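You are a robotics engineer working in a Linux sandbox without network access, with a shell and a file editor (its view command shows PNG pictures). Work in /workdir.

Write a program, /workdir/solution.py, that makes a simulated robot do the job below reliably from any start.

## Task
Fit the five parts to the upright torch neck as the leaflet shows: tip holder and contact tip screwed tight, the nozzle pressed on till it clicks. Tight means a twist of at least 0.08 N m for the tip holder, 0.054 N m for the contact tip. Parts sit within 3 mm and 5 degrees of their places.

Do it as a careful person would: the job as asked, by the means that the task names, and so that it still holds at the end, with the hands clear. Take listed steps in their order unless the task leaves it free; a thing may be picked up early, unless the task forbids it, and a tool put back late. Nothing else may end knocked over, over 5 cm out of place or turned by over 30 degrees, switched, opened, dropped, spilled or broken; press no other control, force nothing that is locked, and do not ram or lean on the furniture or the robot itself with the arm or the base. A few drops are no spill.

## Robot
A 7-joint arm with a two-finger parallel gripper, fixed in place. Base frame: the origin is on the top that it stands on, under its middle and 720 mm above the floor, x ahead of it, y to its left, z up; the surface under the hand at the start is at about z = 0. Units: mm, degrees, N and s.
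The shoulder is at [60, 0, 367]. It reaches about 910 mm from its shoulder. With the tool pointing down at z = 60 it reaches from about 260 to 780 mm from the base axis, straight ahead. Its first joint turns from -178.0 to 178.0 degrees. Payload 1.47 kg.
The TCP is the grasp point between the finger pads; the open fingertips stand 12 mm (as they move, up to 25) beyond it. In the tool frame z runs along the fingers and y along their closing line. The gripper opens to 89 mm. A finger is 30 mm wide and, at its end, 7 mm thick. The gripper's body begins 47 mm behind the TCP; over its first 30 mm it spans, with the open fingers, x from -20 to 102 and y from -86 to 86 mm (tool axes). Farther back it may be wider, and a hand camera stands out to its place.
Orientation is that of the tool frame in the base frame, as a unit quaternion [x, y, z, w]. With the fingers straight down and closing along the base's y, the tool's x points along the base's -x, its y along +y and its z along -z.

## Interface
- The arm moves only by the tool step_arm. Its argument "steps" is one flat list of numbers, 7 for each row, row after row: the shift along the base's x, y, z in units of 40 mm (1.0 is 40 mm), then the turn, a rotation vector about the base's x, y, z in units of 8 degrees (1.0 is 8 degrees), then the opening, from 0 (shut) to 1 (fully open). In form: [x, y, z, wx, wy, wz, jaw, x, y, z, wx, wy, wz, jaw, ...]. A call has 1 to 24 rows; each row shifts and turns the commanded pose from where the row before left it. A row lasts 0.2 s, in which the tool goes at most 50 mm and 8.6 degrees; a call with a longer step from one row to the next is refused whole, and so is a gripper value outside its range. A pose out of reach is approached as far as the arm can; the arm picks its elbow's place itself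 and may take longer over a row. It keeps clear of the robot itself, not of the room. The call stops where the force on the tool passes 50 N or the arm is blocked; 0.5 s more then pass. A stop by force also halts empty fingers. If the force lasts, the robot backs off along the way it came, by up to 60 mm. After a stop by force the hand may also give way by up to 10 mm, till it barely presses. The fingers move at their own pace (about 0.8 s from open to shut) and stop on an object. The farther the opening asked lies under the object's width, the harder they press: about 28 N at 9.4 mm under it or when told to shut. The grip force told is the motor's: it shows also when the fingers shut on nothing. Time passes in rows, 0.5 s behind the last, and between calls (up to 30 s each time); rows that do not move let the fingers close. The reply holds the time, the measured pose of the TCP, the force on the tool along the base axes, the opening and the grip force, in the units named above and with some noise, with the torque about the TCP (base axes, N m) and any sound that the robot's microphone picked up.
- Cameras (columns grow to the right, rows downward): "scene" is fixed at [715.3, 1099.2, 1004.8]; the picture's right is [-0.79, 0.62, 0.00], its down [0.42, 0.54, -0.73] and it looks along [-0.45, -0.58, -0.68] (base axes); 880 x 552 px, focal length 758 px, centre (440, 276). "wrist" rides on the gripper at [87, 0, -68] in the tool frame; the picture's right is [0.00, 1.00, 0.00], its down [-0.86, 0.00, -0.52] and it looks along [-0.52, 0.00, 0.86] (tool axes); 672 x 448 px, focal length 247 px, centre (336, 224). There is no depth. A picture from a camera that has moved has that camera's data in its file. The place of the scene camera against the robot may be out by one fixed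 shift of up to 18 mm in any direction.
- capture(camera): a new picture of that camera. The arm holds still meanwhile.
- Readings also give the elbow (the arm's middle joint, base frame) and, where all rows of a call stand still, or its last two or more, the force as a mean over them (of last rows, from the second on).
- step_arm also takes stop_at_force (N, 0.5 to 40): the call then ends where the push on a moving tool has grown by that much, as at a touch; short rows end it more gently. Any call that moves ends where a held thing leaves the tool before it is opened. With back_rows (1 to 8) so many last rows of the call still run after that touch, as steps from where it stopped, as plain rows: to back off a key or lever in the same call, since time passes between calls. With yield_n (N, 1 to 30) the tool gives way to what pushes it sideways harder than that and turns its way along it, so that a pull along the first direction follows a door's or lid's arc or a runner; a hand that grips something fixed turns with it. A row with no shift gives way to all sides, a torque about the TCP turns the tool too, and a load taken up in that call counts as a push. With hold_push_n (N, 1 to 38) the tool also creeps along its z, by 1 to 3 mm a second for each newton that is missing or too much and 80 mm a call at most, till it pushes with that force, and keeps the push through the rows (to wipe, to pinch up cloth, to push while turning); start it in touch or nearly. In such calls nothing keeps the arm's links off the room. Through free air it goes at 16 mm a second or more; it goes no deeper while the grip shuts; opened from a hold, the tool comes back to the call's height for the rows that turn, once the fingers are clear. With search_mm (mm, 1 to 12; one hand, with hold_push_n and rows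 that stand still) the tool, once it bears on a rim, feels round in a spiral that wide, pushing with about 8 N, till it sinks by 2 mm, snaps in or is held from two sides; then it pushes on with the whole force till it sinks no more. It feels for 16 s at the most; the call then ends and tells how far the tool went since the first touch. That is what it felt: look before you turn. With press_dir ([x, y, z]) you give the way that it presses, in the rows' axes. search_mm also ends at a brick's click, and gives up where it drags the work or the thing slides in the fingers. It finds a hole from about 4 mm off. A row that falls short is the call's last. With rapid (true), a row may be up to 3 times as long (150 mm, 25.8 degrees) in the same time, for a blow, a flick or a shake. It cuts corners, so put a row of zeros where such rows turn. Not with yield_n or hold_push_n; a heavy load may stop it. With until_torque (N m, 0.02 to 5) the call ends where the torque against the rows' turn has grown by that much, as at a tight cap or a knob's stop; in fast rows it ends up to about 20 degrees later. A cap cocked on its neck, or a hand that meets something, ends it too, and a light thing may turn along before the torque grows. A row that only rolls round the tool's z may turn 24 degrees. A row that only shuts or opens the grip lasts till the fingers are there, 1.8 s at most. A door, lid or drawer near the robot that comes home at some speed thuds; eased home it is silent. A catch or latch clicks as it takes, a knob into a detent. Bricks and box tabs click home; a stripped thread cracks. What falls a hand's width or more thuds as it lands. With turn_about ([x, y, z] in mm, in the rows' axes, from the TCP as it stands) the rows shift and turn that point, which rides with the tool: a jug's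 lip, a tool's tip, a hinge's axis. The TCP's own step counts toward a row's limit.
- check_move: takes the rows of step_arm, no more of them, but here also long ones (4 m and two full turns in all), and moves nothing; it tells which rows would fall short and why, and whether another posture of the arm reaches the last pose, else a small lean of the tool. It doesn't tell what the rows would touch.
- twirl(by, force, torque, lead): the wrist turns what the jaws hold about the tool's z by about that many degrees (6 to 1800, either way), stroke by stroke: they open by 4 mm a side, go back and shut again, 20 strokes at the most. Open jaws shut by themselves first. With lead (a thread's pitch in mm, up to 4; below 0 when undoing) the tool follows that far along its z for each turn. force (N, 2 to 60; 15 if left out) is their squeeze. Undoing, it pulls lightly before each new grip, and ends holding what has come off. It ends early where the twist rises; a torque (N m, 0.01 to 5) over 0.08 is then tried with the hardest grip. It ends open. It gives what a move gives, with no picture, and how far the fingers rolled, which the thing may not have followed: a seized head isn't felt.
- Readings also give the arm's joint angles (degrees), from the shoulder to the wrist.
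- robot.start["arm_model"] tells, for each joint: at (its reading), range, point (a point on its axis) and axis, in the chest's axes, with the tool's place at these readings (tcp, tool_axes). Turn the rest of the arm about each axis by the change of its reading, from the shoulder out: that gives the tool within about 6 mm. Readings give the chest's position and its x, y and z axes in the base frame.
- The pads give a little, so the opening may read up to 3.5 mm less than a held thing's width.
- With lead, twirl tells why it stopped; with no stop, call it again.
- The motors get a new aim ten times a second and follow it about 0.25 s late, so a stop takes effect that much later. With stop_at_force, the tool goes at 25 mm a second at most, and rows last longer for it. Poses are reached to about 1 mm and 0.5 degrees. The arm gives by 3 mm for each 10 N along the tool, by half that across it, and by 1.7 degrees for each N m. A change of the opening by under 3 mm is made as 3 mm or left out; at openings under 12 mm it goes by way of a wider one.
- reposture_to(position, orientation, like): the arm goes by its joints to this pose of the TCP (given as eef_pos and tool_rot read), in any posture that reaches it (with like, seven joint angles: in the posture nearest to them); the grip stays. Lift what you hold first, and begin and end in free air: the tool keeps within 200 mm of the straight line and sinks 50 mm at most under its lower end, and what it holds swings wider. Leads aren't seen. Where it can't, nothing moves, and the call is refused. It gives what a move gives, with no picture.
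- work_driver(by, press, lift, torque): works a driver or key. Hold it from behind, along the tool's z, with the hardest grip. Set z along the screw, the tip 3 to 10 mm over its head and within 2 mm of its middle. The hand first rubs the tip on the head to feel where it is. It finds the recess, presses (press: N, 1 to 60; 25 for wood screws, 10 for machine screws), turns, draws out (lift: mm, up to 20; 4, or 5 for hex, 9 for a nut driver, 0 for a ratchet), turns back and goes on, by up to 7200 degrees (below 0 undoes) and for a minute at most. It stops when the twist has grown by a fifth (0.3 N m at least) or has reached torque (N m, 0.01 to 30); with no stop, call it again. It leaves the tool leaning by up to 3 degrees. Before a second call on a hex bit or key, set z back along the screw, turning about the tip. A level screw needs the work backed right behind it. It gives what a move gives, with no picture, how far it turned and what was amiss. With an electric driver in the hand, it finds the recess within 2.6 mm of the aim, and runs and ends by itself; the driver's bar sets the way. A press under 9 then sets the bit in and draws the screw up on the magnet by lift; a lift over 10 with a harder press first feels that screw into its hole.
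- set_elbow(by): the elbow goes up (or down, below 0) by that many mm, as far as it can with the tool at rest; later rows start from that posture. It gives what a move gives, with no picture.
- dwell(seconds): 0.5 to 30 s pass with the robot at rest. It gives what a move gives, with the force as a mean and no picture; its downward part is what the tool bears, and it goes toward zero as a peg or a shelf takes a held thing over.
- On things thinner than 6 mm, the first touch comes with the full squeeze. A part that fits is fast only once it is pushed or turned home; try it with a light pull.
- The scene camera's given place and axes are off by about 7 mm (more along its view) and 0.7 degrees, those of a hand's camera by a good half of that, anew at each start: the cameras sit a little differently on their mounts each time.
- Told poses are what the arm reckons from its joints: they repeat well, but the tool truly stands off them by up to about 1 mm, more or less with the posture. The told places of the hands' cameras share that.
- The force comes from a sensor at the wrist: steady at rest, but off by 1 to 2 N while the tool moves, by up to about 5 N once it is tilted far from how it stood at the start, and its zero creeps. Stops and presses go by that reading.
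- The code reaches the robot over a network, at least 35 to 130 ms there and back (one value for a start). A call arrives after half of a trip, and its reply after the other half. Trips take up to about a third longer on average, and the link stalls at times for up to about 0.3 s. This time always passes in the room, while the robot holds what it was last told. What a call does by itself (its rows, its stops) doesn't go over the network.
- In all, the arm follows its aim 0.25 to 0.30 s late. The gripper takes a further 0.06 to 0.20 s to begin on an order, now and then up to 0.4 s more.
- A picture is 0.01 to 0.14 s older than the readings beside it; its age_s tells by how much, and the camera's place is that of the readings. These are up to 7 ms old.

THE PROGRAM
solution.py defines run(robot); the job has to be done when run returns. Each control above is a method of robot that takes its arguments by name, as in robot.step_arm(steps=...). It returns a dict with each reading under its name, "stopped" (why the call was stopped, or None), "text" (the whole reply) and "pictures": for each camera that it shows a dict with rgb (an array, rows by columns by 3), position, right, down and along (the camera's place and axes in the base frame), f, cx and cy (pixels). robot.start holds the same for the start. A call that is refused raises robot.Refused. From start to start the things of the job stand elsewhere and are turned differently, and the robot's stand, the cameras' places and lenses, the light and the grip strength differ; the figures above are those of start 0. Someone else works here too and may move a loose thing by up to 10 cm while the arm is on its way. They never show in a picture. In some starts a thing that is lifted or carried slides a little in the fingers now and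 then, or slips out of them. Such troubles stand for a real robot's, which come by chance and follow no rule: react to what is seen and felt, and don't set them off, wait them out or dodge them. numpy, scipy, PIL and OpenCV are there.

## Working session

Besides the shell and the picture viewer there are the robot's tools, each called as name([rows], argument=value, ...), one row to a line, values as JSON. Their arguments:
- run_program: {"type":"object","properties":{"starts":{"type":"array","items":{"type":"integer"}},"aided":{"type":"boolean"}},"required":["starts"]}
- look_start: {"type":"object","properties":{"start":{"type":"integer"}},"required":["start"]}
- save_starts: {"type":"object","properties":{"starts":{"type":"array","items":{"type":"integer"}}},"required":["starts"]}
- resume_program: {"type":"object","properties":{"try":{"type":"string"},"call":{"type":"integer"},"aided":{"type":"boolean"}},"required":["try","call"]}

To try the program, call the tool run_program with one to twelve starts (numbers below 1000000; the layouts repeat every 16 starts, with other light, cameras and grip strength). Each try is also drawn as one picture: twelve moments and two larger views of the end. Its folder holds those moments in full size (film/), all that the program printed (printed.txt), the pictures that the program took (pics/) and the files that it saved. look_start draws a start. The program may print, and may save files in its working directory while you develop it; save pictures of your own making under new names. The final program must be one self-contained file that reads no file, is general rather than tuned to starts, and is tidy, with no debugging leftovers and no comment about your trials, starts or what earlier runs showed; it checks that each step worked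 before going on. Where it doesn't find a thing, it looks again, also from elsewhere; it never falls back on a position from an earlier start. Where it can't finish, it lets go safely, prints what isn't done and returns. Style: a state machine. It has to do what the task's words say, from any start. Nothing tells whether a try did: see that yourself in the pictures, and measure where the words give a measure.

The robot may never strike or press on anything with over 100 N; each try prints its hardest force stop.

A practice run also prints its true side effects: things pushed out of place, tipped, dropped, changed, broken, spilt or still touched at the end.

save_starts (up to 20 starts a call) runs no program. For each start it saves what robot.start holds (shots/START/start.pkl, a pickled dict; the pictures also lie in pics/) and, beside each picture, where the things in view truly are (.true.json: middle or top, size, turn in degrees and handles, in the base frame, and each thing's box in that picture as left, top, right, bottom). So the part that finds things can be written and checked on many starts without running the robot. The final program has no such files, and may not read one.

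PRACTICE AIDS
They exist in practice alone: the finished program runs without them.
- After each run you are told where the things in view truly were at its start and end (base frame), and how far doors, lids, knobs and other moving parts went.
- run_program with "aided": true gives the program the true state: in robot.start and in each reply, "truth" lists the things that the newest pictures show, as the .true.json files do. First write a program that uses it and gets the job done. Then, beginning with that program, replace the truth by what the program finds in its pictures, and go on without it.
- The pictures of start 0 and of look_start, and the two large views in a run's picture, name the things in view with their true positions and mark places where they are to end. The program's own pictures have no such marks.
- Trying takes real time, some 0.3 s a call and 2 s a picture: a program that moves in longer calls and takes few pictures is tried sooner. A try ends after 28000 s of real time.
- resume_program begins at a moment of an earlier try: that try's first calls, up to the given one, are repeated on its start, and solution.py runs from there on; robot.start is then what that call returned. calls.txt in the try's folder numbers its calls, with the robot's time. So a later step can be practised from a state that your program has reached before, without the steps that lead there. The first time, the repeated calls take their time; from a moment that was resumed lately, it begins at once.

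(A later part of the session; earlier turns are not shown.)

View /workdir/pics/a.png

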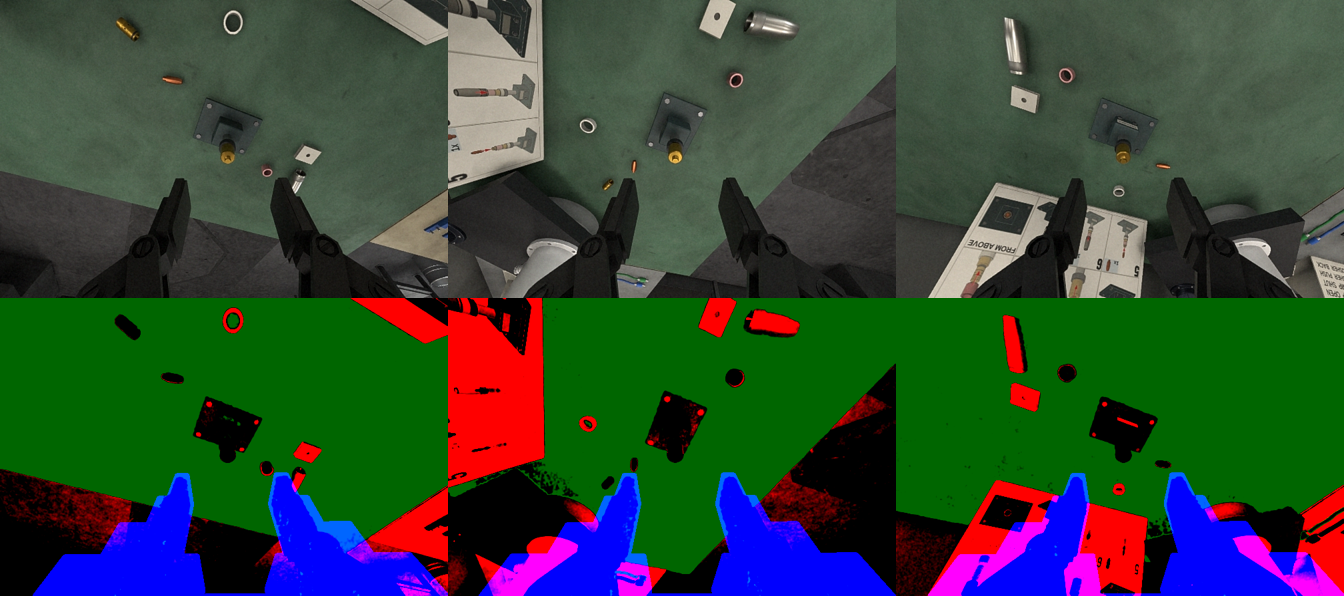

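```bash
cd /workdir; ls; ls dev dev/src; wc -l dev/src/*; cat dev/src/1_base.py
```

```text
__pycache__
dev
pics
runs
shots
solution.py
start0
dev:
build.sh
c0.py
core.py
e8.py
e9.py
exp_common.py
expbase.py
geo.py
k0.py
k1.py
lay0.pkl
lay1.pkl
lay10.pkl
lay11.pkl
lay12.pkl
lay13.pkl
lay14.pkl
lay15.pkl
lay2.pkl
lay3.pkl
lay4.pkl
lay5.pkl
lay6.pkl
lay7.pkl
lay8.pkl
lay9.pkl
lg.py
lib0.py
lib1.py
m1.py
m16.py
m2.py
mock.py
mont.py
p1.py
p2.py
show.sh
slides.py
src
t1.py
t2.py
t3.py
t4.py
t5.py
t6.py
u1.py
u2.py
u3.py
u4.py
u5.py
v1.py
v2.py
vis1.py

dev/src:
1_base.py
2_vision.py
3_room.py
4_arm.py
5_job.py
9_debug.py
  248 dev/src/1_base.py
  332 dev/src/2_vision.py
  150 dev/src/3_room.py
  257 dev/src/4_arm.py
  421 dev/src/5_job.py
   69 dev/src/9_debug.py
 1477 total
"""Builds up a welding torch's head: ring, tip holder, diffuser, contact tip and nozzle.

Lengths are in mm, angles in degrees, forces in N and twists in N m, all in the base frame.
"""
import functools
import itertools
from typing import NamedTuple

import cv2
import numpy as np
from scipy.optimize import least_squares
from scipy.spatial.transform import Rotation

UP = np.array([0.0, 0.0, 1.0])


class Setback(Exception):
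    """A step did not go as planned; the job may go on after a fresh look."""


# ---------------------------------------------------------------- geometry

def level(heading):
    """The level unit vector with this heading."""
    return np.array([np.cos(np.radians(heading)), np.sin(np.radians(heading)), 0.0])


def heading_of(vector):
    return float(np.degrees(np.arctan2(vector[1], vector[0])))


def at_height(point, z):
    return np.array([point[0], point[1], z], float)


def turn(rotvec):
    return Rotation.from_rotvec(rotvec, degrees=True).as_matrix()


def unit(vectors):
    return vectors / (np.linalg.norm(vectors, axis=-1, keepdims=True) + 1e-9)


def across(axis):
    """Two unit vectors square to the axis; the first one is level."""
    first = unit(np.cross(UP, axis)) if abs(axis[2]) < 0.999 else unit(np.cross([0, 1.0, 0], axis))
    return first, np.cross(axis, first)


@functools.lru_cache(maxsize=4096)
def tool(heading, tilt=0.0, roll=0.0):
    """Fingers down, the camera looking toward `heading`; `tilt` raises the camera."""
    return turn([0, 0, heading]) @ turn([roll, 0, 0]) @ turn([0, 180 + tilt, 0])


def box_points(box, spacing):
    """Points on the faces of the box (x0, x1, y0, y1, z0, z1)."""
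    ticks = [np.linspace(a, b, int(np.ceil((b - a) / spacing)) + 1) for a, b in zip(box[::2], box[1::2])]
    points = np.array(list(itertools.product(*ticks)))
    return points[((points == box[::2]) | (points == box[1::2])).any(1)]


def box_distance(points, box):
    gaps = np.maximum(np.array(box[::2]) - points, points - np.array(box[1::2]))
    return np.linalg.norm(np.maximum(gaps, 0), axis=-1) + np.minimum(gaps.max(-1), 0)


def post_distance(points, centre, radius, top):
    side = np.hypot(points[..., 0] - centre[0], points[..., 1] - centre[1]) - radius
    above = points[..., 2] - top
    return np.hypot(np.maximum(side, 0), np.maximum(above, 0)) + np.minimum(np.maximum(side, above), 0)


# ---------------------------------------------------------------- the parts

class Pose(NamedTuple):
    """A round thing's middle, and its axis from the end that goes down to the end that goes up."""
    centre: np.ndarray
    axis: np.ndarray

    @property
    def lying(self):
        return abs(self.axis[2]) < 0.7

    @property
    def upright(self):
        return self.axis[2] >= 0.7

    def reversed(self):
        return Pose(self.centre, -self.axis)


class Part(NamedTuple):
    name: str
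    colour: str
    pieces: tuple           # convex stretches of the outline, as (height, radius) pairs
    bore: float = 0.0       # radius of the hole that one can see through
    two_way: bool = False   # either end may go down
    grip: tuple = (0, 0)    # the stretch that the pads can hold
    hold: float = 0.0       # the TCP over the lower end, when held from above
    rim: float = 0.0        # height at which the lower end meets the torch when it is off centre
    seat: float = 0.0       # height at which the lower end comes to rest
    home: float = 0.0       # height of the lower end when it is fitted
    pitch: float = 0.0      # of its thread
    twist: float = 0.0      # that it is tightened with

    @property
    def length(self):
        return self.pieces[-1][-1][0]

    @property
    def radius(self):
        return max(radius for piece in self.pieces for _, radius in piece)

    def standing(self, place, floor=0.0):
        return Pose(at_height(place, floor + self.length / 2), UP)

    def circle(self, pose, height, radius, count=36):
        first, second = across(pose.axis)
        angles = np.linspace(0, 2 * np.pi, count, endpoint=False)[:, None]
        middle = pose.centre + (height - self.length / 2) * pose.axis
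        return middle + radius * (np.cos(angles) * first + np.sin(angles) * second)

    def solids(self, pose, count=36):
        """One cloud of points for each convex piece."""
        return [np.concatenate([self.circle(pose, *ring, count) for ring in piece]) for piece in self.pieces]


RING = Part("insulating ring", "white", (((0, 14), (12, 14)),), bore=11.3, two_way=True,
            grip=(0, 12), hold=27, rim=111, seat=85, home=85)
HOLDER = Part("tip holder", "brass", (((0, 7.2), (0.8, 7.9), (28, 7.9)),), bore=4,
              grip=(0, 28), hold=33, rim=120, seat=115.5, home=111, pitch=1.5, twist=0.12)
DIFFUSER = Part("gas diffuser", "pink", (((0, 11), (20, 11)),), bore=8.5, two_way=True,
                grip=(0, 20), hold=28, rim=139, seat=111, home=111)
TIP = Part("contact tip", "copper", (((0, 3.1), (0.6, 3.6), (7, 3.6)), ((6.2, 5.9), (24.5, 5.9), (33, 3.8))),
           grip=(6.2, 24.5), hold=35, rim=139, seat=136.5, home=132.8, pitch=1.25, twist=0.085)
NOZZLE = Part("gas nozzle", "steel", (((0, 13), (1, 14), (44, 14), (72, 11)),), bore=9,
              grip=(0, 44), hold=42, rim=131, seat=105, home=97)
PARTS = (RING, HOLDER, DIFFUSER, TIP, NOZZLE)

NECK = Part("torch neck", "brass", (((0, 10.8), (25, 10.8), (26, 9.9)), ((25, 4.5), (34, 4.5), (35, 3.6))),
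            home=85)
PLATE = (-60, 60, -45, 45, -10, 6)
PEDESTAL = (-26, 26, -27, 27, 0, 43)
PLATFORM = (-140, 137, -118, 222, 66, 101)
LEAFLET_HALF_WIDTH, LEAFLET_FOOT, LEAFLET_RIDGE, LEAFLET_HEIGHT = 210, 96, -47, 265


# ---------------------------------------------------------------- the robot's shape

LINKS = np.array([[60, 0, 367], [60, 0, 367], [60, 0, 660], [112.5, 0, 660],
                  [35, 0, 1002.5], [35, 0, 1002.5], [-41, 0, 1099.5], [-41, 0, 1249.3]])
SHOULDER = LINKS[0]
LOWEST = np.array([-170, -110, -170, 5, -168, -85, -166.0])
HIGHEST = np.array([170, 112, 170, 160, 168, 170, 166.0])
WRIST_FLIP = 163.0
FULL_OPENING = 89.0
PAD_HALF_WIDTH = 15.0
CAMERA_PLACE = np.array([87.0, 0.0, -68.0])
CAMERA_BODY = (68, 102, -18, 18, -90, -47)
PALM = (-21, 21, -55, 55, -90, -45)
HAND_BACK = (-38, 38, -50, 50, -150, -90)


def forward(joints):
    """Places and frames of the seven joints and of the tool, for rows of joint angles."""
    angles = np.radians(joints)
    frame, place = np.tile(np.eye(3), (len(angles), 1, 1)), np.tile(SHOULDER, (len(angles), 1))
    places, frames = np.empty((len(angles), 8, 3)), np.empty((len(angles), 8, 3, 3))
    for j in range(7):
        cos, sin = np.cos(angles[:, j, None]), np.sin(angles[:, j, None])
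        a, b = (2, 0) if j % 2 else (0, 1)
        frame[:, :, a], frame[:, :, b] = (cos * frame[:, :, a] + sin * frame[:, :, b],
                                          cos * frame[:, :, b] - sin * frame[:, :, a])
        places[:, j], frames[:, j] = place, frame
        place = place + frame @ (LINKS[j + 1] - LINKS[j])
    places[:, 7], frames[:, 7] = place, frame * [-1, -1, 1]
    return places, frames


def inverse(positions, rotations, seeds):
    """Joint angles near the seeds for these tool poses, and which of them reach theirs within the joints' ranges."""
    joints = np.array(seeds, float)
    weight = np.tile([1, 1, 0.3, 1, 1, 1, 1.0], (len(joints), 1))
    for _ in range(45):
        places, frames = forward(joints)
        slip = Rotation.from_matrix(rotations @ frames[:, 7].transpose(0, 2, 1)).as_rotvec()
        error = np.c_[(positions - places[:, 7]) / 300, slip]
        size = np.linalg.norm(error, axis=1)
        if size.max() < 1e-4:
            break
        axes = np.stack([frames[:, j, :, 1 if j % 2 else 2] for j in range(7)], 1)
        rates = np.concatenate([np.cross(axes, places[:, 7:] - places[:, :7]) / 300, axes], 2) * weight[..., None]
        damped = rates.transpose(0, 2, 1) @ rates + np.eye(6) * (1e-4 + 0.02 * size ** 2)[:, None, None]
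        step = np.degrees(rates @ np.linalg.solve(damped, error[..., None]))[..., 0] * weight
        joints += step * np.minimum(1, 25 / (abs(step).max(1, keepdims=True) + 1e-9))
        joints[:, 4] = np.clip(joints[:, 4], -WRIST_FLIP, WRIST_FLIP)
        weight[:, 4] = np.where(abs(joints[:, 4]) == WRIST_FLIP, 0.02, 1)
    return joints, (size < 2e-3) & ((joints > LOWEST) & (joints < HIGHEST)).all(1)


def seed_postures(positions, rotations):
    """Five ways to hold the wrist for each pose, as starting points for `inverse`."""
    seeds = np.array([[heading_of(position - SHOULDER), 25, 0, 120, roll, bend, 0]
                      for position in positions
                      for roll, bend in ((0, 30), (85, 65), (-85, 65), (150, 30), (-150, 30))], float)
    missing = forward(seeds)[1][:, 7].transpose(0, 2, 1) @ np.repeat(rotations, 5, 0)
    seeds[:, 6] = np.degrees(np.arctan2(missing[:, 1, 0] - missing[:, 0, 1], missing[:, 0, 0] + missing[:, 1, 1]))
    return seeds


def awkwardness(joints):
    """How far these postures are from an upright elbow and from easy joint angles."""
    strain = np.maximum(abs(joints[:, [3, 6]]) - [150, 140], 0) @ [0.6, 0.3]
    return 0.3 * abs(joints[:, 2]) + 0.04 * abs(joints[:, 4]) + 0.1 * np.maximum(-joints[:, 5], 0) + strain


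def arm_balls(joints):
    """Middles and radii of balls that cover the forearm and the wrist."""
    places, frames = forward(joints)
    forearm = [places[:, 4] - back * frames[:, 4, :, 2] for back in (0, 70, 140, 210, 280)]
    wrist = [places[:, 6] - back * frames[:, 6, :, 2] for back in (0, 50, 97)]
    return np.stack(forearm + wrist + [places[:, 3]], 1), np.array([85, 85, 75, 60, 60, 46, 48, 56, 85])


def fingertip(opening):
    """How far the fingertips stand beyond the TCP."""
    return np.sqrt(55 ** 2 - (opening / 2 - 9) ** 2) - 29.9


def finger_boxes(opening):
    half, end = opening / 2, fingertip(opening)
    boxes = [(-15, 15, half, half + 7.5, end - 20, end),
             (-15, 15, half, half + 13, end - 38, end - 20),
             (-17, 17, half + 1, half + 25, end - 52, end - 38),
             (-17, 17, min(half + 2, 16), half + 40, -90, end - 52)]
    return boxes + [(x0, x1, -y1, -y0, z0, z1) for x0, x1, y0, y1, z0, z1 in boxes]


@functools.lru_cache(maxsize=None)
def hand_points(opening):
    """Points on the hand in tool axes, and the extra room that each is to be given."""
    fingers = [box_points(box, 7.5 if box[5] > -5 else 14) for box in finger_boxes(opening)]
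    body = [box_points(box, 24) for box in (PALM, HAND_BACK, CAMERA_BODY)]
    points = np.concatenate(fingers + body)
    return points, np.where(points[:, 2] < -45, 5.0, 0.0)
```

```bash
cd /workdir; cat dev/src/2_vision.py
```

```text
# ---------------------------------------------------------------- pictures

def blur(image, sigma):
    return cv2.GaussianBlur(image, (0, 0), sigma)


def ramp(values, zero, one):
    return np.clip((values - zero) / (one - zero), 0, 1)


def sample(image, pixels):
    """The image at these (column, row) places; 0 outside it."""
    flat = np.clip(pixels, -1e4, 1e4).astype(np.float32).reshape(-1, 2)
    grid = np.resize(flat, (len(flat) // 512 + 1, 512, 2))
    values = cv2.remap(image, grid, None, cv2.INTER_LINEAR).reshape((-1,) + image.shape[2:])
    return values[:len(flat)].reshape(pixels.shape[:-1] + image.shape[2:])


def fill_hull(image, pixels, value=1):
    hull = cv2.convexHull(np.round(np.clip(pixels, -2e4, 2e4) * 16).astype(np.int32))
    cv2.fillConvexPoly(image, hull, value, shift=4)


def grow(mask, reach):
    kernel = cv2.getStructuringElement(cv2.MORPH_ELLIPSE, (2 * reach + 1,) * 2)
    return cv2.dilate(mask.astype(np.uint8), kernel) > 0


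class View:
    """A picture with its camera. Colours are judged against the bench's green."""

    def __init__(self, picture):
        self.rgb = picture["rgb"].astype(np.float32)
        self.focal = picture["f"]
        self.middle = np.array([picture["cx"], picture["cy"]]) - 0.5
        self.told_place = np.array(picture["position"], float)
        self.told_axes = Rotation.from_matrix(np.c_[picture["right"], picture["down"], picture["along"]]).as_matrix()
        self.place, self.axes = self.told_place, self.told_axes
        self.seen = np.ones(self.rgb.shape[:2], np.float32)

        log = np.log(blur(self.rgb, 0.7) + 4)
        red, blue = log[..., 0] - log[..., 1], log[..., 2] - log[..., 1]
        green = (red < -0.12) & (blue < -0.08) & (self.rgb[..., 1] > 40)
        if green.mean() < 0.02:
            raise Setback("the bench is not in the picture")
        red, blue = red - np.median(red[green]), blue - np.median(blue[green])
        light = log[..., 1] - np.median(log[..., 1][green])
        copper = ramp(red + 0.45 * blue, 0.26, 0.34)
        grey = ramp(red, 0.42, 0.36) * ramp(blue, -0.09, -0.03) * ramp(blue - red, 0.05, 0.0)
        self.colours = {
            "bench": ramp(abs(blur(red, 1)), 0.11, 0.07) * ramp(abs(blur(blue, 1)), 0.10, 0.06),
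            "plate": ramp(blue - red, -0.02, 0.03) * ramp(blue, 0.07, 0.12) * ramp(light, 0.4, 0.2),
            "white": grey * ramp(red, 0.09, 0.15) * ramp(light, -0.4, -0.1),
            "steel": grey * ramp(red, 0.05, 0.11),
            "pink": ramp(red, 0.31, 0.39) * ramp(blue, 0.0, 0.06),
            "brass": ramp(blue, -0.14, -0.26) * ramp(red, 0.05, 0.15) * (1 - copper),
            "copper": ramp(red, 0.25, 0.4) * ramp(blue, 0.05, -0.01) * copper,
        }

    def correct(self, mount, offset):
        """Applies the camera's error on its mount (shift and turn) and its offset in the base frame."""
        self.place = self.told_place - offset + self.told_axes @ mount[:3]
        self.axes = self.told_axes @ turn(mount[3:])

    def project(self, points):
        local = (points - self.place) @ self.axes
        return self.middle + self.focal * local[..., :2] / np.maximum(local[..., 2:], 0.01)

    def lift(self, pixels, z=0.0):
        flat = (np.asarray(pixels, float) - self.middle) / self.focal
        rays = np.concatenate([flat, np.ones(flat.shape[:-1] + (1,))], -1) @ self.axes.T
        return self.place + rays * (z - self.place[2]) / rays[..., 2:]

    def scale(self, point):
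        """Pixels per mm at this point."""
        return self.focal / max((point - self.place) @ self.axes[:, 2], 1)

    def hide(self, solids):
        """Marks the pixels that show these convex clouds of points as telling nothing."""
        mask = np.zeros(self.seen.shape, np.uint8)
        for points in solids:
            ahead = points[(points - self.place) @ self.axes[:, 2] > 5]
            if len(ahead):
                fill_hull(mask, self.project(ahead))
        self.seen[grow(mask, 2)] = 0

    def shows(self, colour, points):
        """How much each point is seen in this colour, and how much it is seen at all."""
        pixels = self.project(points)
        seen = sample(self.seen, pixels)
        return sample(self.colours[colour], pixels) * seen, seen

    def share(self, colour, points):
        hits, seen = self.shows(colour, points)
        return hits.sum() / max(seen.sum(), 0.3 * seen.size)


def calibrate(views, centre, offset):
    """The wrist camera's error on its mount: with it, the bench's grain lines up in all views."""
    ticks = np.arange(-280.0, 280.0)
    grid = np.stack(np.meshgrid(ticks + centre[0], ticks + centre[1], [0.0]), -1)[:, :, 0]
    mount, half = np.zeros(6), 24

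    def grain(view):
        pixels = view.project(grid)
        bench = ~grow(view.colours["bench"] * view.seen < 0.3, 2)
        valid = (~grow(sample(bench.astype(np.float32), pixels) < 0.99, 3)).astype(np.float32)
        shade = sample(np.log(view.rgb.mean(2) + 4), pixels) * valid
        fine, coarse = (blur(shade, sigma) / (blur(valid, sigma) + 1e-6) for sigma in (1.2, 5))
        return np.clip((fine - coarse) * valid, -0.05, 0.05), valid

    def vertex(before, top, after):
        return 0.5 * (before - after) / (before + after - 2 * top - 1e-9)

    def match(first, second, reach):
        overlap = cv2.blur(first[1] * second[1], (2 * half + 1,) * 2)
        wide = half + reach
        for y, x in itertools.product(range(wide, len(ticks) - wide, 32), repeat=2):
            if overlap[y, x] > 0.85:
                fit = cv2.matchTemplate(second[0][y - wide:y + wide + 1, x - wide:x + wide + 1],
                                        first[0][y - half:y + half + 1, x - half:x + half + 1], cv2.TM_CCOEFF_NORMED)
                _, top, _, (i, j) = cv2.minMaxLoc(fit)
                if top > 0.35 and 0 < min(i, j) and max(i, j) < 2 * reach:
                    shift = [i - reach + vertex(*fit[j, i - 1:i + 2]), j - reach + vertex(*fit[j - 1:j + 2, i]), 0]
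                    yield grid[y, x], grid[y, x] + shift

    def gaps(trial, pairs):
        for view in views:
            view.correct(trial, offset)
        misses = [(a.lift(in_a) - b.lift(in_b))[:, :2].ravel() for a, in_a, b, in_b in pairs]
        return np.concatenate(misses + [trial / [30, 30, 30, 3, 3, 3]])

    for reach in (24, 5, 3):
        gaps(mount, [])
        grains, pairs = [grain(view) for view in views], []
        for i, j in itertools.combinations(range(len(views)), 2):
            twins = np.array(list(match(grains[i], grains[j], reach)))
            if len(twins):
                pairs.append((views[i], views[i].project(twins[:, 0]), views[j], views[j].project(twins[:, 1])))
        for loss, scale in (("soft_l1", 1.0), ("cauchy", 0.5)):
            mount = least_squares(gaps, mount, loss=loss, f_scale=scale, args=(pairs,)).x
    misses = abs(gaps(mount, pairs))
    if len(misses) < 100 or np.median(misses) > 0.6:
        raise Setback("the wrist camera's pictures do not line up")
    return mount


# ---------------------------------------------------------------- finding round things

def match(view, part, poses, reach):
    """Slides the part's shape over the picture, up to `reach` from each pose; gives the best score and pose."""
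    evidence = (2 * view.colours[part.colour] - 1) * view.seen
    best = (-1.0, poses[0])
    for pose in poses:
        scale, anchor = view.scale(pose.centre), view.project(pose.centre)
        if not ((anchor > 0) & (anchor < 2 * view.middle)).all() or scale > 6:
            continue
        solids = [view.project(points) - anchor for points in part.solids(pose, 20)]
        band, slide = max(2, round(3 * scale)), int(reach * scale) + 1
        half = np.ceil(abs(np.concatenate(solids)).max(0)).astype(int) + band + 1
        inside, near, far = np.zeros((3, 2 * half[1] + 1, 2 * half[0] + 1), np.uint8)
        for pixels in solids:
            fill_hull(inside, pixels * (1 - 0.4 / np.linalg.norm(pixels, axis=1, keepdims=True)) + half)
        around = grow(inside, band) & (inside == 0)
        if part.bore:
            for mask, height in ((near, 0), (far, part.length)):
                fill_hull(mask, view.project(part.circle(pose, height, part.bore, 20)) - anchor + half)
        solid = inside > near * far
        pattern = (solid / max(solid.sum(), 1) - around / around.sum()).astype(np.float32) / 2
        shift = np.float32([[1, 0, 0], [0, 1, 0]])
        shift[:, 2] = half + slide - anchor
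        scores = cv2.matchTemplate(cv2.warpAffine(evidence, shift, (2 * (half + slide) + 1).tolist()),
                                   pattern, cv2.TM_CCORR)
        _, score, _, where = cv2.minMaxLoc(scores)
        if score > best[0]:
            best = (score, Pose(view.lift(anchor + where - slide, pose.centre[2]), pose.axis))
    return best


def contour(view, part, pose):
    """Points of the part that lie on its outline in the picture, with the outward directions there."""
    solids = part.solids(pose)
    shapes = [view.project(points).astype(np.float32) for points in solids]
    hulls = [cv2.convexHull(shape, returnPoints=False)[:, 0] for shape in shapes]
    points, normals = [], []
    for k, hull in enumerate(hulls):
        loop = np.r_[hull, hull[0]]
        steps = np.diff(shapes[k][loop], axis=0)
        path = np.r_[0, np.cumsum(np.linalg.norm(steps, axis=1))]
        stops = np.arange(0.5, path[-1], max(1.5, path[-1] / 120))
        found = np.stack([np.interp(stops, path, column) for column in solids[k][loop].T], 1)
        outward = unit(steps[np.searchsorted(path, stops) - 1][:, ::-1] * [1, -1])
        keep = np.ones(len(found), bool)
        for other in set(range(len(hulls))) - {k}:
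            keep &= [cv2.pointPolygonTest(shapes[other][hulls[other]], tuple(pixel), True) < -1
                     for pixel in view.project(found).tolist()]
        points.append(found[keep])
        normals.append(outward[keep])
    return np.concatenate(points), np.concatenate(normals)


def edge_offsets(view, pixels, normals):
    """How far outward of each pixel the colour changes, whatever the shading; NaN where it doesn't."""
    steps = np.arange(-4, 4.01, 0.25)
    lines = pixels[:, None] + steps[:, None] * normals[:, None]
    sideways = (normals[:, ::-1] * [1, -1])[:, None]
    colours = sum(sample(view.rgb, lines + k * sideways) for k in (-1, 0, 1)) / 3
    colours = np.concatenate([colours, np.full(lines.shape[:2] + (1,), 8.0)], 2)
    inner, outer = unit(colours[:, :5].mean(1)), colours[:, -5:].mean(1)
    change = outer - inner * (outer * inner).sum(1, keepdims=True)
    contrast = (change ** 2).sum(1)
    mix = np.clip((colours * change[:, None]).sum(2) / (contrast[:, None] + 1e-6), -0.3, 1.3)[:, 4:-4]
    k = np.minimum(np.cumsum(mix - 0.5, 1).argmin(1), mix.shape[1] - 2)
    before, after = mix[np.arange(len(k)), k], mix[np.arange(len(k)), k + 1]
    offsets = steps[4 + k] + 0.25 * np.clip((0.5 - before) / np.maximum(after - before, 1e-6), 0, 1)
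    return np.where((contrast > 6) & (abs(offsets) < 2.8), offsets, np.nan)


def refine(views, part, pose, freedoms):
    """Fits the part's outline to the pictures' edges; gives the pose and the misfit (0 to 1).

    Each freedom is a shift and a turn (six numbers), about as large as the pose may be out that way.
    """
    freedoms = np.array(freedoms, float)
    moved = np.zeros(len(freedoms))
    for tolerance in (1.0, 0.7, 0.5, 0.35, 0.3, 0.3):
        rates, misses = [], []
        for view in views:
            points, normals = contour(view, part, pose)
            pixels, scale = view.project(points), view.scale(pose.centre)
            seen = sample(view.seen, pixels + 3 * normals) > 0.99
            motion = freedoms[:, None, :3] + np.cross(np.radians(freedoms[:, None, 3:]), points - pose.centre)
            rate = ((view.project(points + 0.01 * motion) - pixels) * normals).sum(2).T * 100
            rates.append(rate[seen] / scale)
            misses.append(edge_offsets(view, pixels, normals)[seen] / scale)
        rates, misses = np.concatenate(rates), np.nan_to_num(np.concatenate(misses), nan=1e3)
        weights = 1 / (1 + (misses / tolerance) ** 2) ** 2
        step = np.linalg.solve(rates.T * weights @ rates + np.eye(len(moved)), rates.T @ (weights * misses) - moved)
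        moved += step
        pose = Pose(pose.centre + step @ freedoms[:, :3], turn(step @ freedoms[:, 3:]) @ pose.axis)
    return pose, (float(np.minimum(abs(misses), 1).mean()) if len(misses) > 20 else 1.0)


def band_contrast(view, pose):
    """Above 0 where the tip holder's dark band is at the pose's lower end."""
    def yellow(heights):
        shades = []
        for height in heights:
            points = HOLDER.circle(pose, height, HOLDER.radius)
            outward = unit(points - points.mean(0))
            facing = (unit(view.place - points) * outward).sum(1)
            colour = np.log(sample(view.rgb, view.project(points[facing > 0.6 * facing.max()])) + 4)
            shades.append(np.mean(colour[:, 0] - colour[:, 2]) if len(colour) else 0.0)
        return min(shades)

    heights = np.arange(2, 4.1, 0.5)
    return yellow(HOLDER.length - heights) - yellow(heights)


def spot_neck(view):
    """The likeliest place of the neck in a picture (brass over a dark plate on green), with a score."""
    _, _, stats, middles = cv2.connectedComponentsWithStats(grow(view.colours["brass"] * view.seen > 0.5, 1).view(np.uint8))
    ways = np.array([level(heading) for heading in range(0, 360, 10)])
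    best = (0.0, None)
    for pixel in middles[1:][stats[1:, 4] > 25]:
        place = at_height(view.lift(pixel, 104), 0)
        if 200 < np.linalg.norm((place - SHOULDER)[:2]) < 850 and (place - view.place) @ view.axes[:, 2] > 0:
            plate = view.share("plate", np.r_[place + 30 * ways, place + 42 * ways] + 6 * UP)
            score = plate * view.share("bench", np.r_[place + 85 * ways, place + 100 * ways])
            best = max(best, (score, place), key=lambda entry: entry[0])
    return best


def climb(score, start, steps):
    """Pattern search for the best of a few parameters, with steps that halve."""
    best, steps = np.array(start, float), np.array(steps, float)
    moves = np.array(list(itertools.product((0, -1, 1), repeat=len(best))))
    for _ in range(4):
        for _ in range(6):
            choice = int(np.argmax(score(best + moves * steps)))
            best = best + moves[choice] * steps
            if choice == 0:
                break
        steps /= 2
    return best


def placed(points, placings):
    """The points as they lie for each row of (x, y, heading)."""
    placings = np.atleast_2d(placings)
    turns = turn(np.outer(placings[:, 2], UP))
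    return points @ turns.transpose(0, 2, 1) + (placings * [1, 1, 0])[:, None]


def fit_plate(views, neck):
    """(x, y, heading) of the stand's plate."""
    inside, outside = box_points((-56, 56, -41, 41, 6, 6), 4), box_points((-64, 64, -49, 49, 6, 6), 4)
    inside = inside[(abs(inside[:, 0]) == 56) | (abs(inside[:, 1]) == 41)]
    outside = outside[(abs(outside[:, 0]) == 64) | (abs(outside[:, 1]) == 49)]

    def score(placings):
        return sum(view.shows("bench", placed(outside, placings))[0].mean(1)
                   - view.shows("bench", placed(inside, placings))[0].mean(1) for view in views)

    trials = np.array([[neck[0], neck[1], heading] for heading in range(0, 180, 3)])
    return climb(score, trials[score(trials).argmax()], (2, 2, 2))


def fit_leaflet(views, neck):
    """(x, y, heading that it faces) of the leaflet, or None where it isn't seen."""
    sideways, upward = np.meshgrid(np.arange(-246, 247, 12.0), np.arange(-0.13, 1.0, 0.04))
    sideways, upward = sideways.ravel(), upward.ravel()
    face = np.c_[LEAFLET_FOOT + upward * (LEAFLET_RIDGE - LEAFLET_FOOT), sideways,
                 np.maximum(upward, 0) * LEAFLET_HEIGHT]
    face[:, 0] -= np.minimum(upward, 0) * 150
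    on_sheet = (abs(sideways) < LEAFLET_HALF_WIDTH) & (upward > 0)
    rim = (abs(sideways) > LEAFLET_HALF_WIDTH - 40) | (upward < 0.13)
    face, on_sheet = face[rim], on_sheet[rim]

    def score(placings):
        points = placed(face, placings)
        return sum((view.shows("white", points)[0] - view.shows("bench", points)[0]) @ np.where(on_sheet, 1, -1)
                   for view in views) / len(face)

    trials = np.array([[*(neck + far * level(way))[:2], way + 180 + skew] for way in range(0, 360, 8)
                       for far in range(240, 520, 35) for skew in range(-45, 46, 15)])
    scores = np.concatenate([score(batch) for batch in np.array_split(trials, 10)])
    fits = np.array([climb(score, trial, (20, 20, 6)) for trial in trials[np.argsort(-scores)[:4]]])
    scores = score(fits)
    return fits[scores.argmax()] if scores.max() > 0.35 else None
```

```bash
cd /workdir; cat dev/src/3_room.py
```

```text
# ---------------------------------------------------------------- what is where

class Room:
    """The fixed things as simple solids, and the loose ones as layers that no picture has seen through."""
    CELL, REACH = 2.0, 520.0
    LAYERS = ((1.5, 10.0), (10.0, 16.0), (16.0, 22.0), (22.0, 30.0))   # height tested, and the layer's top

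    def __init__(self):
        self.neck = self.plate = self.leaflet = self.cells = self.filled = self.fields = self.bench = None
        self.torch_top = NECK.home + NECK.length

    def local(self, points, placing):
        return (points - [placing[0], placing[1], 0]) @ turn([0, 0, placing[2]])

    def floor(self, place):
        """The height of the surface at this place."""
        return PLATE[5] if box_distance(self.local(at_height(place, 0), self.plate), PLATE) < 0 else 0.0

    def fixed_solids(self):
        """Clouds of points for the fixed things that can stand between the camera and the bench."""
        solids = [box_points(PLATFORM, 40)]
        if self.leaflet is not None:
            wide, foot = LEAFLET_HALF_WIDTH + 8, LEAFLET_FOOT + 6
            ridge = np.linspace([LEAFLET_RIDGE, -wide, LEAFLET_HEIGHT], [LEAFLET_RIDGE, wide, LEAFLET_HEIGHT], 12)
            wedge = np.linspace(np.r_[ridge * [0, 1, 0] + [foot, 0, 0], ridge * [0, 1, 0] - [foot, 0, 0]],
                                np.r_[ridge, ridge], 8)
            solids.append(placed(wedge.reshape(-1, 3), self.leaflet)[0])
        return solids

    def torch_solids(self):
        pole = Part("", "", (((0, 14.5), (self.torch_top, 14.5)),))
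        return [placed(box_points(PEDESTAL, 60), self.plate)[0]] + pole.solids(pole.standing(self.neck))

    def forget_loose_things(self):
        ticks = np.arange(-self.REACH, self.REACH, self.CELL)
        self.cells = np.stack(np.meshgrid(ticks + self.neck[0], ticks + self.neck[1], [0.0]), -1)[:, :, 0]
        self.filled = np.ones((len(self.LAYERS),) + self.cells.shape[:2], bool)
        self.fields = None

    def carve(self, view):
        """Clears the cells through which the picture shows the bench or the plate."""
        on_plate = np.zeros(view.seen.shape, np.uint8)
        fill_hull(on_plate, view.project(placed(box_points(PLATE[:4] + (0, 6), 200), self.plate)[0]))
        bare = np.maximum(view.colours["bench"], grow(on_plate, 2) * view.colours["plate"]) * view.seen
        for layer, (height, _) in zip(self.filled, self.LAYERS):
            layer[layer] = sample(bare, view.project(self.cells[layer] + height * UP)) < 0.7
        self.filled = np.logical_and.accumulate(self.filled)
        self.fields = None

    def mark(self, place, radius, filled):
        self.filled[:, np.linalg.norm((self.cells - place)[..., :2], axis=2) < radius] = filled
        self.fields = None

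    def leave_out(self, part, pose):
        """Takes the part that is being handled off the obstacles."""
        reach = part.length / 2 - part.radius / 2
        for step in np.linspace(-reach, reach, 9) if pose.lying else [0]:
            self.mark(pose.centre + step * pose.axis, 1.15 * part.radius + 5, False)

    def loose_distance(self, points):
        if self.fields is None:
            specks = np.ones((2, 2), np.uint8)
            layers = [cv2.morphologyEx(layer.view(np.uint8), cv2.MORPH_OPEN, specks) for layer in self.filled]
            self.fields = [(cv2.distanceTransform(1 - layer, cv2.DIST_L2, 5) - 0.5) * self.CELL for layer in layers]
        where = (points - self.cells[0, 0])[..., :2] / self.CELL
        return np.min([np.hypot(np.maximum(sample(field, where), 0), np.maximum(points[..., 2] - top, 0))
                       for field, (_, top) in zip(self.fields, self.LAYERS)], 0)

    def distance(self, points):
        """From each point to the nearest thing other than the bench's top."""
        gaps = [box_distance(points, PLATFORM), post_distance(points, (0, 0), 125, 70),
                post_distance(points, SHOULDER, 80, 440), post_distance(points, (-85, 165), 50, 2000)]
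        if self.leaflet is None:
            gaps.append(points[..., 2] - LEAFLET_HEIGHT)
        else:
            x, y, z = np.moveaxis(self.local(points, self.leaflet), -1, 0)
            slope = unit(np.array([LEAFLET_HEIGHT, LEAFLET_FOOT - LEAFLET_RIDGE]))
            gaps.append(np.max([slope[0] * (x - LEAFLET_FOOT) + slope[1] * z, -x - LEAFLET_FOOT,
                                abs(y) - LEAFLET_HALF_WIDTH, z - LEAFLET_HEIGHT], 0) - 10)
        if self.plate is not None:
            local = self.local(points, self.plate)
            gaps += [box_distance(local, PLATE) + 1, box_distance(local, PEDESTAL),
                     post_distance(points, self.neck, 15, self.torch_top)]
        if self.filled is not None:
            gaps.append(self.loose_distance(points))
        return np.min(gaps, 0)

    def bench_area(self):
        """The cells inside the outline of all the bare bench that has been seen."""
        bare = ~grow(self.filled[0], 4)
        count, labels, stats, _ = cv2.connectedComponentsWithStats(bare.view(np.uint8))
        area = np.zeros(bare.shape, np.uint8)
        if count > 1:
            fill_hull(area, np.argwhere(labels == 1 + stats[1:, 4].argmax())[:, ::-1])
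        return area > 0

    def resting_poses(self, part, place, headings):
        floor = self.floor(place)
        return [part.standing(place, floor)] + [Pose(at_height(place, floor + part.radius), level(heading))
                                                for heading in headings]

    def candidates(self, part, views):
        """Poses at which the views agree on something with the part's colour and shape, the best first."""
        open_to = self.filled[0] & self.bench_area()
        points = self.cells[open_to] + min(part.radius, part.length / 2) * UP
        hits, seen = np.sum([view.shows(part.colour, points) for view in views], 0)
        votes = np.zeros(open_to.shape, np.float32)
        votes[open_to] = hits / np.maximum(seen, 1)
        votes, found = blur(votes, 0.7 * part.radius / self.CELL), []
        for _ in range(10):
            _, top, _, (column, row) = cv2.minMaxLoc(votes)
            if top < 0.06:
                break
            cv2.circle(votes, (column, row), int(24 / self.CELL), 0, -1)
            poses = self.resting_poses(part, self.cells[row, column], range(0, 180, 15))
            matches = sorted((match(view, part, poses, 10 + part.length / 4) for view in views),
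                             key=lambda entry: -entry[0])
            found.append((np.mean([score for score, _ in matches[:2]]), matches[0][1]))
        return sorted(found, key=lambda entry: -entry[0])

    def identify(self, view, part, place, reach):
        """The part's pose near this place in a close view: (score, pose, how sure its way round is)."""
        score, pose = match(view, part, self.resting_poses(part, place, range(0, 360, 15)), reach)
        if not pose.lying:
            return self.settle_ends(view, part, score, [pose, pose.reversed()])
        headings = heading_of(pose.axis) + np.arange(-9, 10, 3)
        ways = [match(view, part, self.resting_poses(part, pose.centre, headings + flip)[1:], 5) for flip in (0, 180)]
        return self.settle_ends(view, part, max(score for score, _ in ways), [pose for _, pose in ways])

    def fit(self, view, part, pose):
        """Sharpens a pose on the bench; next to the plate, the part may lean on its edge."""
        freedoms = [[5, 0, 0, 0, 0, 0], [0, 5, 0, 0, 0, 0]]
        if pose.lying:
            freedoms.append([0, 0, 0, 0, 0, 10])
            if self.touches_plate(part, pose):
                freedoms += [[0, 0, 2, 0, 0, 0], [0, 0, 0, *(8 * across(pose.axis)[0])]]
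        return refine([view], part, pose, freedoms)

    def touches_plate(self, part, pose):
        spine = pose.centre + np.linspace(-0.5, 0.5, 9)[:, None] * part.length * pose.axis
        return box_distance(self.local(spine * [1, 1, 0], self.plate), PLATE).min() < 2

    def settle_ends(self, view, part, score, ways):
        (pose, misfit), (other, other_misfit) = (self.fit(view, part, way) for way in ways)
        if part.two_way:
            return score, pose if pose.lying else Pose(pose.centre, UP), 1.0
        lead = band_contrast(view, pose) / 0.15 if part is HOLDER else (other_misfit - misfit) / 0.06
        return score, pose if lead > 0 else other, abs(lead)
```

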